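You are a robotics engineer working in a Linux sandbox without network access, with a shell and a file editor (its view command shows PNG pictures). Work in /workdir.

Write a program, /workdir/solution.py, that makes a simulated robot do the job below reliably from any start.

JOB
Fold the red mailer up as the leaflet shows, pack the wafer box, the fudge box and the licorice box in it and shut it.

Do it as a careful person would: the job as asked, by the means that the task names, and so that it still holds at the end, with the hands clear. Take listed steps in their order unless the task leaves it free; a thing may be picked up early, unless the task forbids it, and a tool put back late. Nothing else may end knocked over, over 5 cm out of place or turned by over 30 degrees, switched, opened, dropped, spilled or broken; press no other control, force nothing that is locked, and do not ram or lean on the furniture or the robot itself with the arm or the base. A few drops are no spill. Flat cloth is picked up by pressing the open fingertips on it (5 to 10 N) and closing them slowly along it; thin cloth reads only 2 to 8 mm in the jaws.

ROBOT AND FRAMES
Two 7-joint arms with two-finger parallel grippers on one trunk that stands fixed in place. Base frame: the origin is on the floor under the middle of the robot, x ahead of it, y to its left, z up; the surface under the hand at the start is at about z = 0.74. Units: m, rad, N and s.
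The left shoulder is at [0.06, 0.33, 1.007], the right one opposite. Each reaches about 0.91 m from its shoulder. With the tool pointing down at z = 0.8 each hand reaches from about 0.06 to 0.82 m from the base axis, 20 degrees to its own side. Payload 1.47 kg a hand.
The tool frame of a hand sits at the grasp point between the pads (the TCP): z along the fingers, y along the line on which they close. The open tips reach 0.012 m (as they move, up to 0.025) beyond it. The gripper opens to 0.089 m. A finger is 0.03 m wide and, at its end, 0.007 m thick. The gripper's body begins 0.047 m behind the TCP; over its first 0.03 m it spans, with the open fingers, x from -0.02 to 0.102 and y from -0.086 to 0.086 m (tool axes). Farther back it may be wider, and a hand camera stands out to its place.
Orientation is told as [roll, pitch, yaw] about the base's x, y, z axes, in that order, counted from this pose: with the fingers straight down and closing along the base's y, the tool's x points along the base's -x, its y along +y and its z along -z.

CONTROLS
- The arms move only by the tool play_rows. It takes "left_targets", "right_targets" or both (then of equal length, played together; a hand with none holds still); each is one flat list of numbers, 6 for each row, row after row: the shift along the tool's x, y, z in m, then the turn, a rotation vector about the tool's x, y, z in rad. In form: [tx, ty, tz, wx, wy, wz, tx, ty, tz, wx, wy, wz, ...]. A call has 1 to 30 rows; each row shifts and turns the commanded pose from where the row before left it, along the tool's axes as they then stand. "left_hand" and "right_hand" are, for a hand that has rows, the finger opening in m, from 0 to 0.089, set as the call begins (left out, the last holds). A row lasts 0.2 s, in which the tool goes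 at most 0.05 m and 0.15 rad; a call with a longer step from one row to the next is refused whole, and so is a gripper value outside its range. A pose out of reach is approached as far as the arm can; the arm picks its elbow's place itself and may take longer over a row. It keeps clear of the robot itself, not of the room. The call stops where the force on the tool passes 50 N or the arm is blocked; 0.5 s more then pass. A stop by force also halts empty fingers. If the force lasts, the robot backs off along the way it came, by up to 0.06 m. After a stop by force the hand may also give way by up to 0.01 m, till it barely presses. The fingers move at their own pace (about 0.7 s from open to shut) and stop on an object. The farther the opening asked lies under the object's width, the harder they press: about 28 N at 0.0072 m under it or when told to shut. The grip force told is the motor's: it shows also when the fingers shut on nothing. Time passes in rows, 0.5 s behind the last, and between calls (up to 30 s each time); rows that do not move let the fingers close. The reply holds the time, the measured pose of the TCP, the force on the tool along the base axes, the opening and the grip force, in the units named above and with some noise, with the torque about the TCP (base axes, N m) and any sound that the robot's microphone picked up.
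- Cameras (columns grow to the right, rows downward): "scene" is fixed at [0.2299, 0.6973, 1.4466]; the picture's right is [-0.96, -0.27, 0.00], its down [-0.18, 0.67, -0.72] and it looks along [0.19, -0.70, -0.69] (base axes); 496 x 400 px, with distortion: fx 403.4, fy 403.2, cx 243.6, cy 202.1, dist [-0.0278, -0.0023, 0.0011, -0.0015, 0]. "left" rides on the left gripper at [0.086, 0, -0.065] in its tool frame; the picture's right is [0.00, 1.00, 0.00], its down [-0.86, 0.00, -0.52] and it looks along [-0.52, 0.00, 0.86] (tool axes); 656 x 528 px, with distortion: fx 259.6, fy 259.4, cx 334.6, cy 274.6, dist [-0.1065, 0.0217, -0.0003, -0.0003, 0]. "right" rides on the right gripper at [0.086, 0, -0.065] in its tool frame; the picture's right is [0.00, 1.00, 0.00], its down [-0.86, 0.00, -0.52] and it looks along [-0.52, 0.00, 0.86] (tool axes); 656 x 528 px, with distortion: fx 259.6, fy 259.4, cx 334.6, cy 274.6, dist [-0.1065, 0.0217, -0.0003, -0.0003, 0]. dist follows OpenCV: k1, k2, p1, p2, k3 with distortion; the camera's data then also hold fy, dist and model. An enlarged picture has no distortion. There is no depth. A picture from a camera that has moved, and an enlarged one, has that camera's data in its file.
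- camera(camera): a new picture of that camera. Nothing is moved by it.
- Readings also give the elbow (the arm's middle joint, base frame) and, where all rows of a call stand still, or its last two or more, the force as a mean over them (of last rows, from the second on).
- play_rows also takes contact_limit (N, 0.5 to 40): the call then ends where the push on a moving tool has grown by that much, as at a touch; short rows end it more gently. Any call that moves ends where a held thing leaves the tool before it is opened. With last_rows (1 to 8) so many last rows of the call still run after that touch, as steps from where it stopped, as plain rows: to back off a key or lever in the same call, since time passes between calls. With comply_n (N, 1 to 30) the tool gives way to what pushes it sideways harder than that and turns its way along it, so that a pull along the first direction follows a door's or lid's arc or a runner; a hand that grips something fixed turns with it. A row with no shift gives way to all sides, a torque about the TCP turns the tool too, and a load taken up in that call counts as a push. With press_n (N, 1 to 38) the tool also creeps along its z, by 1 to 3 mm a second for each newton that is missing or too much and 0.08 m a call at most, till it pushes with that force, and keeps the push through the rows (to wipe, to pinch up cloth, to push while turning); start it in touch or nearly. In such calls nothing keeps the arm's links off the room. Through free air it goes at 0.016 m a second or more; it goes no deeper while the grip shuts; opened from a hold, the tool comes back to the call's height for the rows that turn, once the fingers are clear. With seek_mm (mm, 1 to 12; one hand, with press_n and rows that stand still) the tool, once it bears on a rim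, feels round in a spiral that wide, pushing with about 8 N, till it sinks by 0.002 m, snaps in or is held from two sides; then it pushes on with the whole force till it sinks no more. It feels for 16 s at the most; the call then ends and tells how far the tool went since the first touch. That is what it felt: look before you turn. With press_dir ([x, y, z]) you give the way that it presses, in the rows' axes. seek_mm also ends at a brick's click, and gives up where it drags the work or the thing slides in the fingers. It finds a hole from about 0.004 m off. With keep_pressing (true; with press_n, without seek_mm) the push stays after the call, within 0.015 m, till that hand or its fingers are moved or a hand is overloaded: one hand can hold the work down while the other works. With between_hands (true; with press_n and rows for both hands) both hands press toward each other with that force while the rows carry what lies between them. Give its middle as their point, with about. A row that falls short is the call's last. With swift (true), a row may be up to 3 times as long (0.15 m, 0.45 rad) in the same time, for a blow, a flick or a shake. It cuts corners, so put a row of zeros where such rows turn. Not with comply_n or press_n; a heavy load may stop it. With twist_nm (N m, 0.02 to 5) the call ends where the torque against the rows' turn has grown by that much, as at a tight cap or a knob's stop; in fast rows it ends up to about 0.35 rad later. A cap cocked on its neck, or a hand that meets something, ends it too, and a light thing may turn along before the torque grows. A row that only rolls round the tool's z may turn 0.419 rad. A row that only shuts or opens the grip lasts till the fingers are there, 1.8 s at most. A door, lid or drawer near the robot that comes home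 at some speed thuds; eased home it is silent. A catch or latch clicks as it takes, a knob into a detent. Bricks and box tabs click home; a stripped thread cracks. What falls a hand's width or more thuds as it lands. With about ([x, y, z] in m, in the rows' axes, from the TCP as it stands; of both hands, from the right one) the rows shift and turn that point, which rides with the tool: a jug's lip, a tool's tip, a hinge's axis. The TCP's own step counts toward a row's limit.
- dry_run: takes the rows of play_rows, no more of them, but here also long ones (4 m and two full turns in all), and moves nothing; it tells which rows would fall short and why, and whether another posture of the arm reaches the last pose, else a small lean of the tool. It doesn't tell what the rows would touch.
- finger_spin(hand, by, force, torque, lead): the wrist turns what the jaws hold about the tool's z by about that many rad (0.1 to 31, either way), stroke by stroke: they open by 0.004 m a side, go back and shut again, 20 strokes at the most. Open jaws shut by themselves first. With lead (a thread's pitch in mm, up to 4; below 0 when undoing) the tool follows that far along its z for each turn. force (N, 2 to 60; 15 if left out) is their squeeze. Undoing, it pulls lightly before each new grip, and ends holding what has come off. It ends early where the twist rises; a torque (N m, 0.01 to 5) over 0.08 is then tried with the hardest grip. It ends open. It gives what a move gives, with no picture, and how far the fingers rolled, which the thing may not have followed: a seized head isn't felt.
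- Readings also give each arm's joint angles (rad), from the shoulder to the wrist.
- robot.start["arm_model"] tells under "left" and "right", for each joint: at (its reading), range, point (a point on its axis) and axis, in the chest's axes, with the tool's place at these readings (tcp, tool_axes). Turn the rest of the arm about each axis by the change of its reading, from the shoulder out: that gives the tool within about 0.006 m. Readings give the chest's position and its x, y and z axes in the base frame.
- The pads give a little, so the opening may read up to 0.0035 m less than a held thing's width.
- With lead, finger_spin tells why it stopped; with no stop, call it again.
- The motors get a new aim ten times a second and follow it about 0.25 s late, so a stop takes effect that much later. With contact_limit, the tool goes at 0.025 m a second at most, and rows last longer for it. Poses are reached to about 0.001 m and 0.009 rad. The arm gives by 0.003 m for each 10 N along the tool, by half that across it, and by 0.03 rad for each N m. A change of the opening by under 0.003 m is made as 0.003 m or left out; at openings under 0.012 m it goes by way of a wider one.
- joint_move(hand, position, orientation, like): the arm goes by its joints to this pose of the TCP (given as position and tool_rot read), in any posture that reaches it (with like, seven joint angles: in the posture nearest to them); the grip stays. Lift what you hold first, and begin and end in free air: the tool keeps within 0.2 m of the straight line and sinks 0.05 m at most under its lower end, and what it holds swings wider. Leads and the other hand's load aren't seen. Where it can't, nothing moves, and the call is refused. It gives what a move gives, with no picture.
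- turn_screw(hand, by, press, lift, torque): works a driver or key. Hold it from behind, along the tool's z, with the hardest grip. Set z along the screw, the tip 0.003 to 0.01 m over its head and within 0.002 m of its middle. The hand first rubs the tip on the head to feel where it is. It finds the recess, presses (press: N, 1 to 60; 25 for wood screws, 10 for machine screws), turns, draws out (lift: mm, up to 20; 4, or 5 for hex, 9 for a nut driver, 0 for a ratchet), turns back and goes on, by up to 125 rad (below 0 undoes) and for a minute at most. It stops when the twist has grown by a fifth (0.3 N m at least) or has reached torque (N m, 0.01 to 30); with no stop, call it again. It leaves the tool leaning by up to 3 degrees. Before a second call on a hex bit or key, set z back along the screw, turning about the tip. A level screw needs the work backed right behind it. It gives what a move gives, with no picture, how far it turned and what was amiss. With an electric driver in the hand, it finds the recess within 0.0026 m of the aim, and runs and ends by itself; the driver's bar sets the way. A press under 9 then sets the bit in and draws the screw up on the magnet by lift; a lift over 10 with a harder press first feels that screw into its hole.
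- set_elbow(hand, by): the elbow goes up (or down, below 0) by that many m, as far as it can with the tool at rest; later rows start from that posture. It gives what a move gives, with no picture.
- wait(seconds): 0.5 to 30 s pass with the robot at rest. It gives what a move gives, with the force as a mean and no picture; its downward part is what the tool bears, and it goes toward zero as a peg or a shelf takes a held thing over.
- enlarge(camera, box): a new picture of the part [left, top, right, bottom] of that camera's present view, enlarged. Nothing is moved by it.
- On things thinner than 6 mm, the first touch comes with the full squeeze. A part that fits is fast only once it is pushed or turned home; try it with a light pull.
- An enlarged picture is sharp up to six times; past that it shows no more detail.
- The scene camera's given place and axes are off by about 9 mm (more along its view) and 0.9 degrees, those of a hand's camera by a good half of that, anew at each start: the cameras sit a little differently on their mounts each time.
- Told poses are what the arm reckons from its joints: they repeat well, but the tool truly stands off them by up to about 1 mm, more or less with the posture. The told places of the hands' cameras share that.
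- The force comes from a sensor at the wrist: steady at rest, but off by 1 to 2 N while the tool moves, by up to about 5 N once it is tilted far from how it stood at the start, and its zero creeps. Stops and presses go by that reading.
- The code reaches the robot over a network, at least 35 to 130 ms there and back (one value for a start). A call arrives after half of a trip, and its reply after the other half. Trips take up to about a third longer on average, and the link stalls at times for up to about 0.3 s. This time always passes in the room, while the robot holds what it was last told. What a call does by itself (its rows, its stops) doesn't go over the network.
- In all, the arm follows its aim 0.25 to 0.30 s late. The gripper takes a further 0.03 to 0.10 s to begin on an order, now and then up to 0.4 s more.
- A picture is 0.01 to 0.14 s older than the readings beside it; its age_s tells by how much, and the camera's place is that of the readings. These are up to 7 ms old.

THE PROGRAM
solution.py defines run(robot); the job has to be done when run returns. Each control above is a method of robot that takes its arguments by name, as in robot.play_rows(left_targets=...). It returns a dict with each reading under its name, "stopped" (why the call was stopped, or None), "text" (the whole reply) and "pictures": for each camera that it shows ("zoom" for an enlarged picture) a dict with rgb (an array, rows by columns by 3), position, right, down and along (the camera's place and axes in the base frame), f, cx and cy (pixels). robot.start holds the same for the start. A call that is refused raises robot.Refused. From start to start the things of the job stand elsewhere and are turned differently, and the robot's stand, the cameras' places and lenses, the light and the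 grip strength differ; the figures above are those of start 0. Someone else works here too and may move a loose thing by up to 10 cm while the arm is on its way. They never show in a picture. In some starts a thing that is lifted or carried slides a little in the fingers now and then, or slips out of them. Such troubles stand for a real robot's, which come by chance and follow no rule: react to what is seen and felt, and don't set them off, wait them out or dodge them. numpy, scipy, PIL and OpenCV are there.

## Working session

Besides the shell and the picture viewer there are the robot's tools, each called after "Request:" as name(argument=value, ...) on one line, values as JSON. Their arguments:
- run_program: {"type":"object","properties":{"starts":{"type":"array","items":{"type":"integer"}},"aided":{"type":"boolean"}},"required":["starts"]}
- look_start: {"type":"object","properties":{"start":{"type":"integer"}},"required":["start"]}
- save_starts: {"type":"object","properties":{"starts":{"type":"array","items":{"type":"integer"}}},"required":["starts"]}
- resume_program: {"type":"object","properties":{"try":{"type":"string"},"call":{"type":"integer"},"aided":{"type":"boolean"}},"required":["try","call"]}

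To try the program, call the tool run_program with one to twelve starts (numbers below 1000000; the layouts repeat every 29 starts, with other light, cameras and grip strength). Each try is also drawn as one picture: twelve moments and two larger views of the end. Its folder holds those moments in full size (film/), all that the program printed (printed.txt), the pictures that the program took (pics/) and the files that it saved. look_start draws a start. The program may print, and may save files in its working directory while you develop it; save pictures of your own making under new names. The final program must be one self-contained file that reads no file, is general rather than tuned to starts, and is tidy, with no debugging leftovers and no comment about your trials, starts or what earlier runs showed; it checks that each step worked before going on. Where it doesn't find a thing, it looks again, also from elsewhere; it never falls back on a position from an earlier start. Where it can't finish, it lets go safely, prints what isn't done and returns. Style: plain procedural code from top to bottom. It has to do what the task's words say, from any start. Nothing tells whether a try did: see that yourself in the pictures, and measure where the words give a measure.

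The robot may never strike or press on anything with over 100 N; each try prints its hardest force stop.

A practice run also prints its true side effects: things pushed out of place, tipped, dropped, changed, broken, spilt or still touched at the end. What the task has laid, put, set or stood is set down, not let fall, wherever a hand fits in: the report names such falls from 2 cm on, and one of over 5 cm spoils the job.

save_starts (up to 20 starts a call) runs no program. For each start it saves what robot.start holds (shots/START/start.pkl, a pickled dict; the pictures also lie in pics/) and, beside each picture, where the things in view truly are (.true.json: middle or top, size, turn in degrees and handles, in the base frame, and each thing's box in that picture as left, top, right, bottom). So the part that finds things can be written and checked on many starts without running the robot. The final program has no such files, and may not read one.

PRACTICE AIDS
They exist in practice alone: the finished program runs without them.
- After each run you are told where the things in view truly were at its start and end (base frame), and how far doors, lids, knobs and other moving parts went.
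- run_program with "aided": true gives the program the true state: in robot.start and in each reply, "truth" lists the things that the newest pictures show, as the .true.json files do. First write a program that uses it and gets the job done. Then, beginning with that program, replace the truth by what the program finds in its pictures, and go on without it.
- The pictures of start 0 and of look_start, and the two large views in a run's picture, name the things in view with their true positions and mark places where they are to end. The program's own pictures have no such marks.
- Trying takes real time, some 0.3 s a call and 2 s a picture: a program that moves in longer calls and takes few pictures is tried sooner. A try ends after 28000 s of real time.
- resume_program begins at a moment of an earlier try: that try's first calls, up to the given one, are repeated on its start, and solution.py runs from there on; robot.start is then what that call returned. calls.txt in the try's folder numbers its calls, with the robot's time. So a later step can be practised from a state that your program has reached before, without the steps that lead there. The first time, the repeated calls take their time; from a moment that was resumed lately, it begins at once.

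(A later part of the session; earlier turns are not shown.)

```bash
cd /workdir && cmp solution.py tmp/final_v5.py && cmp solution.py runs/118_start3187/solution.py && echo SAME; grep -n "open(\|truth\|pickle\|note(" solution.py; python tmp/fin.py tmp/fin118.png runs/118_*
```

```text
SAME
```

View /workdir/tmp/fin118.png

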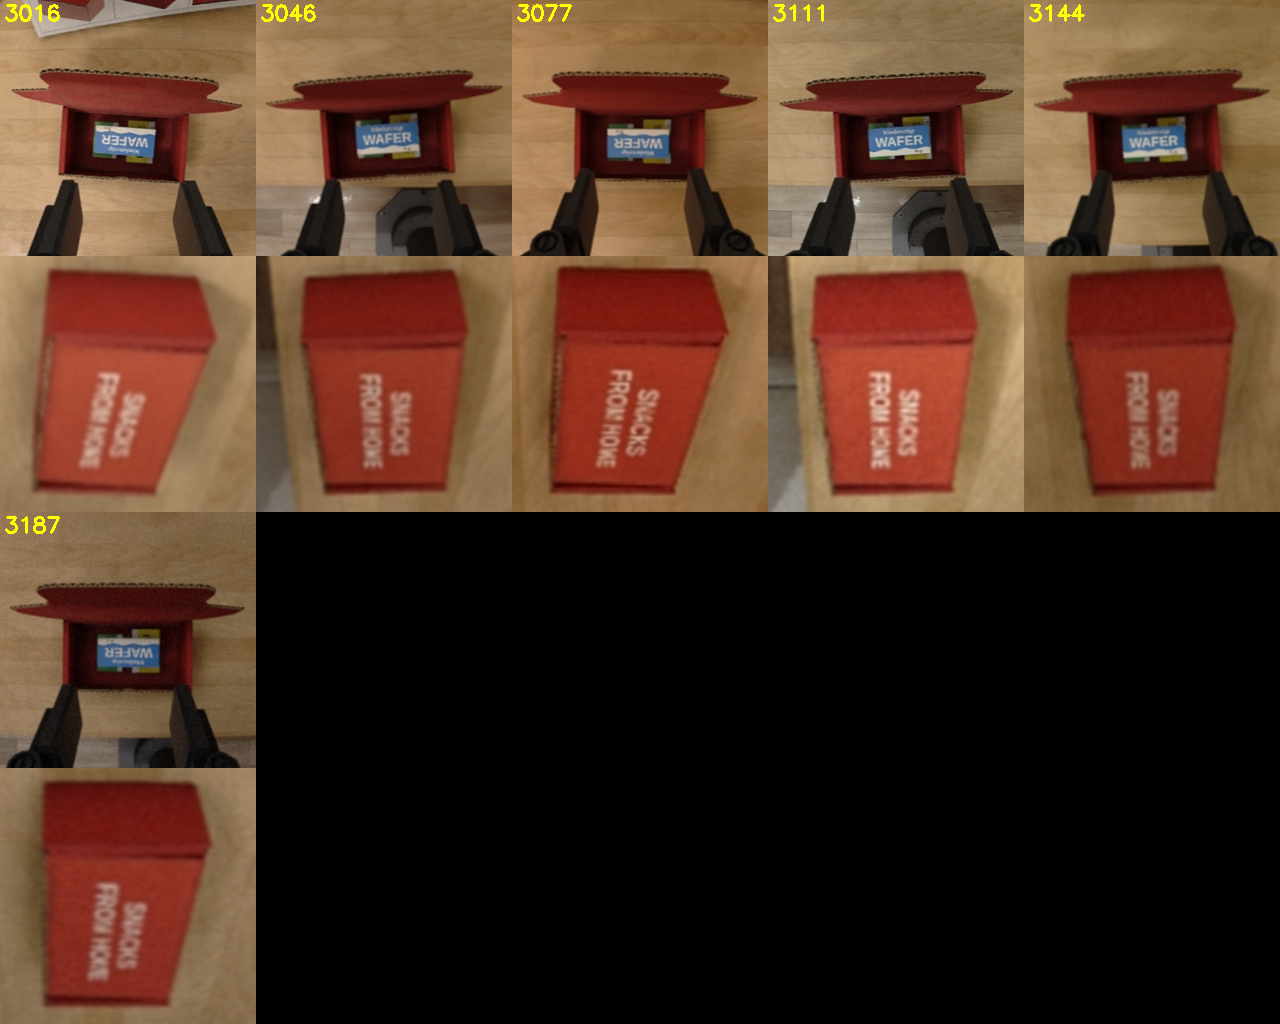

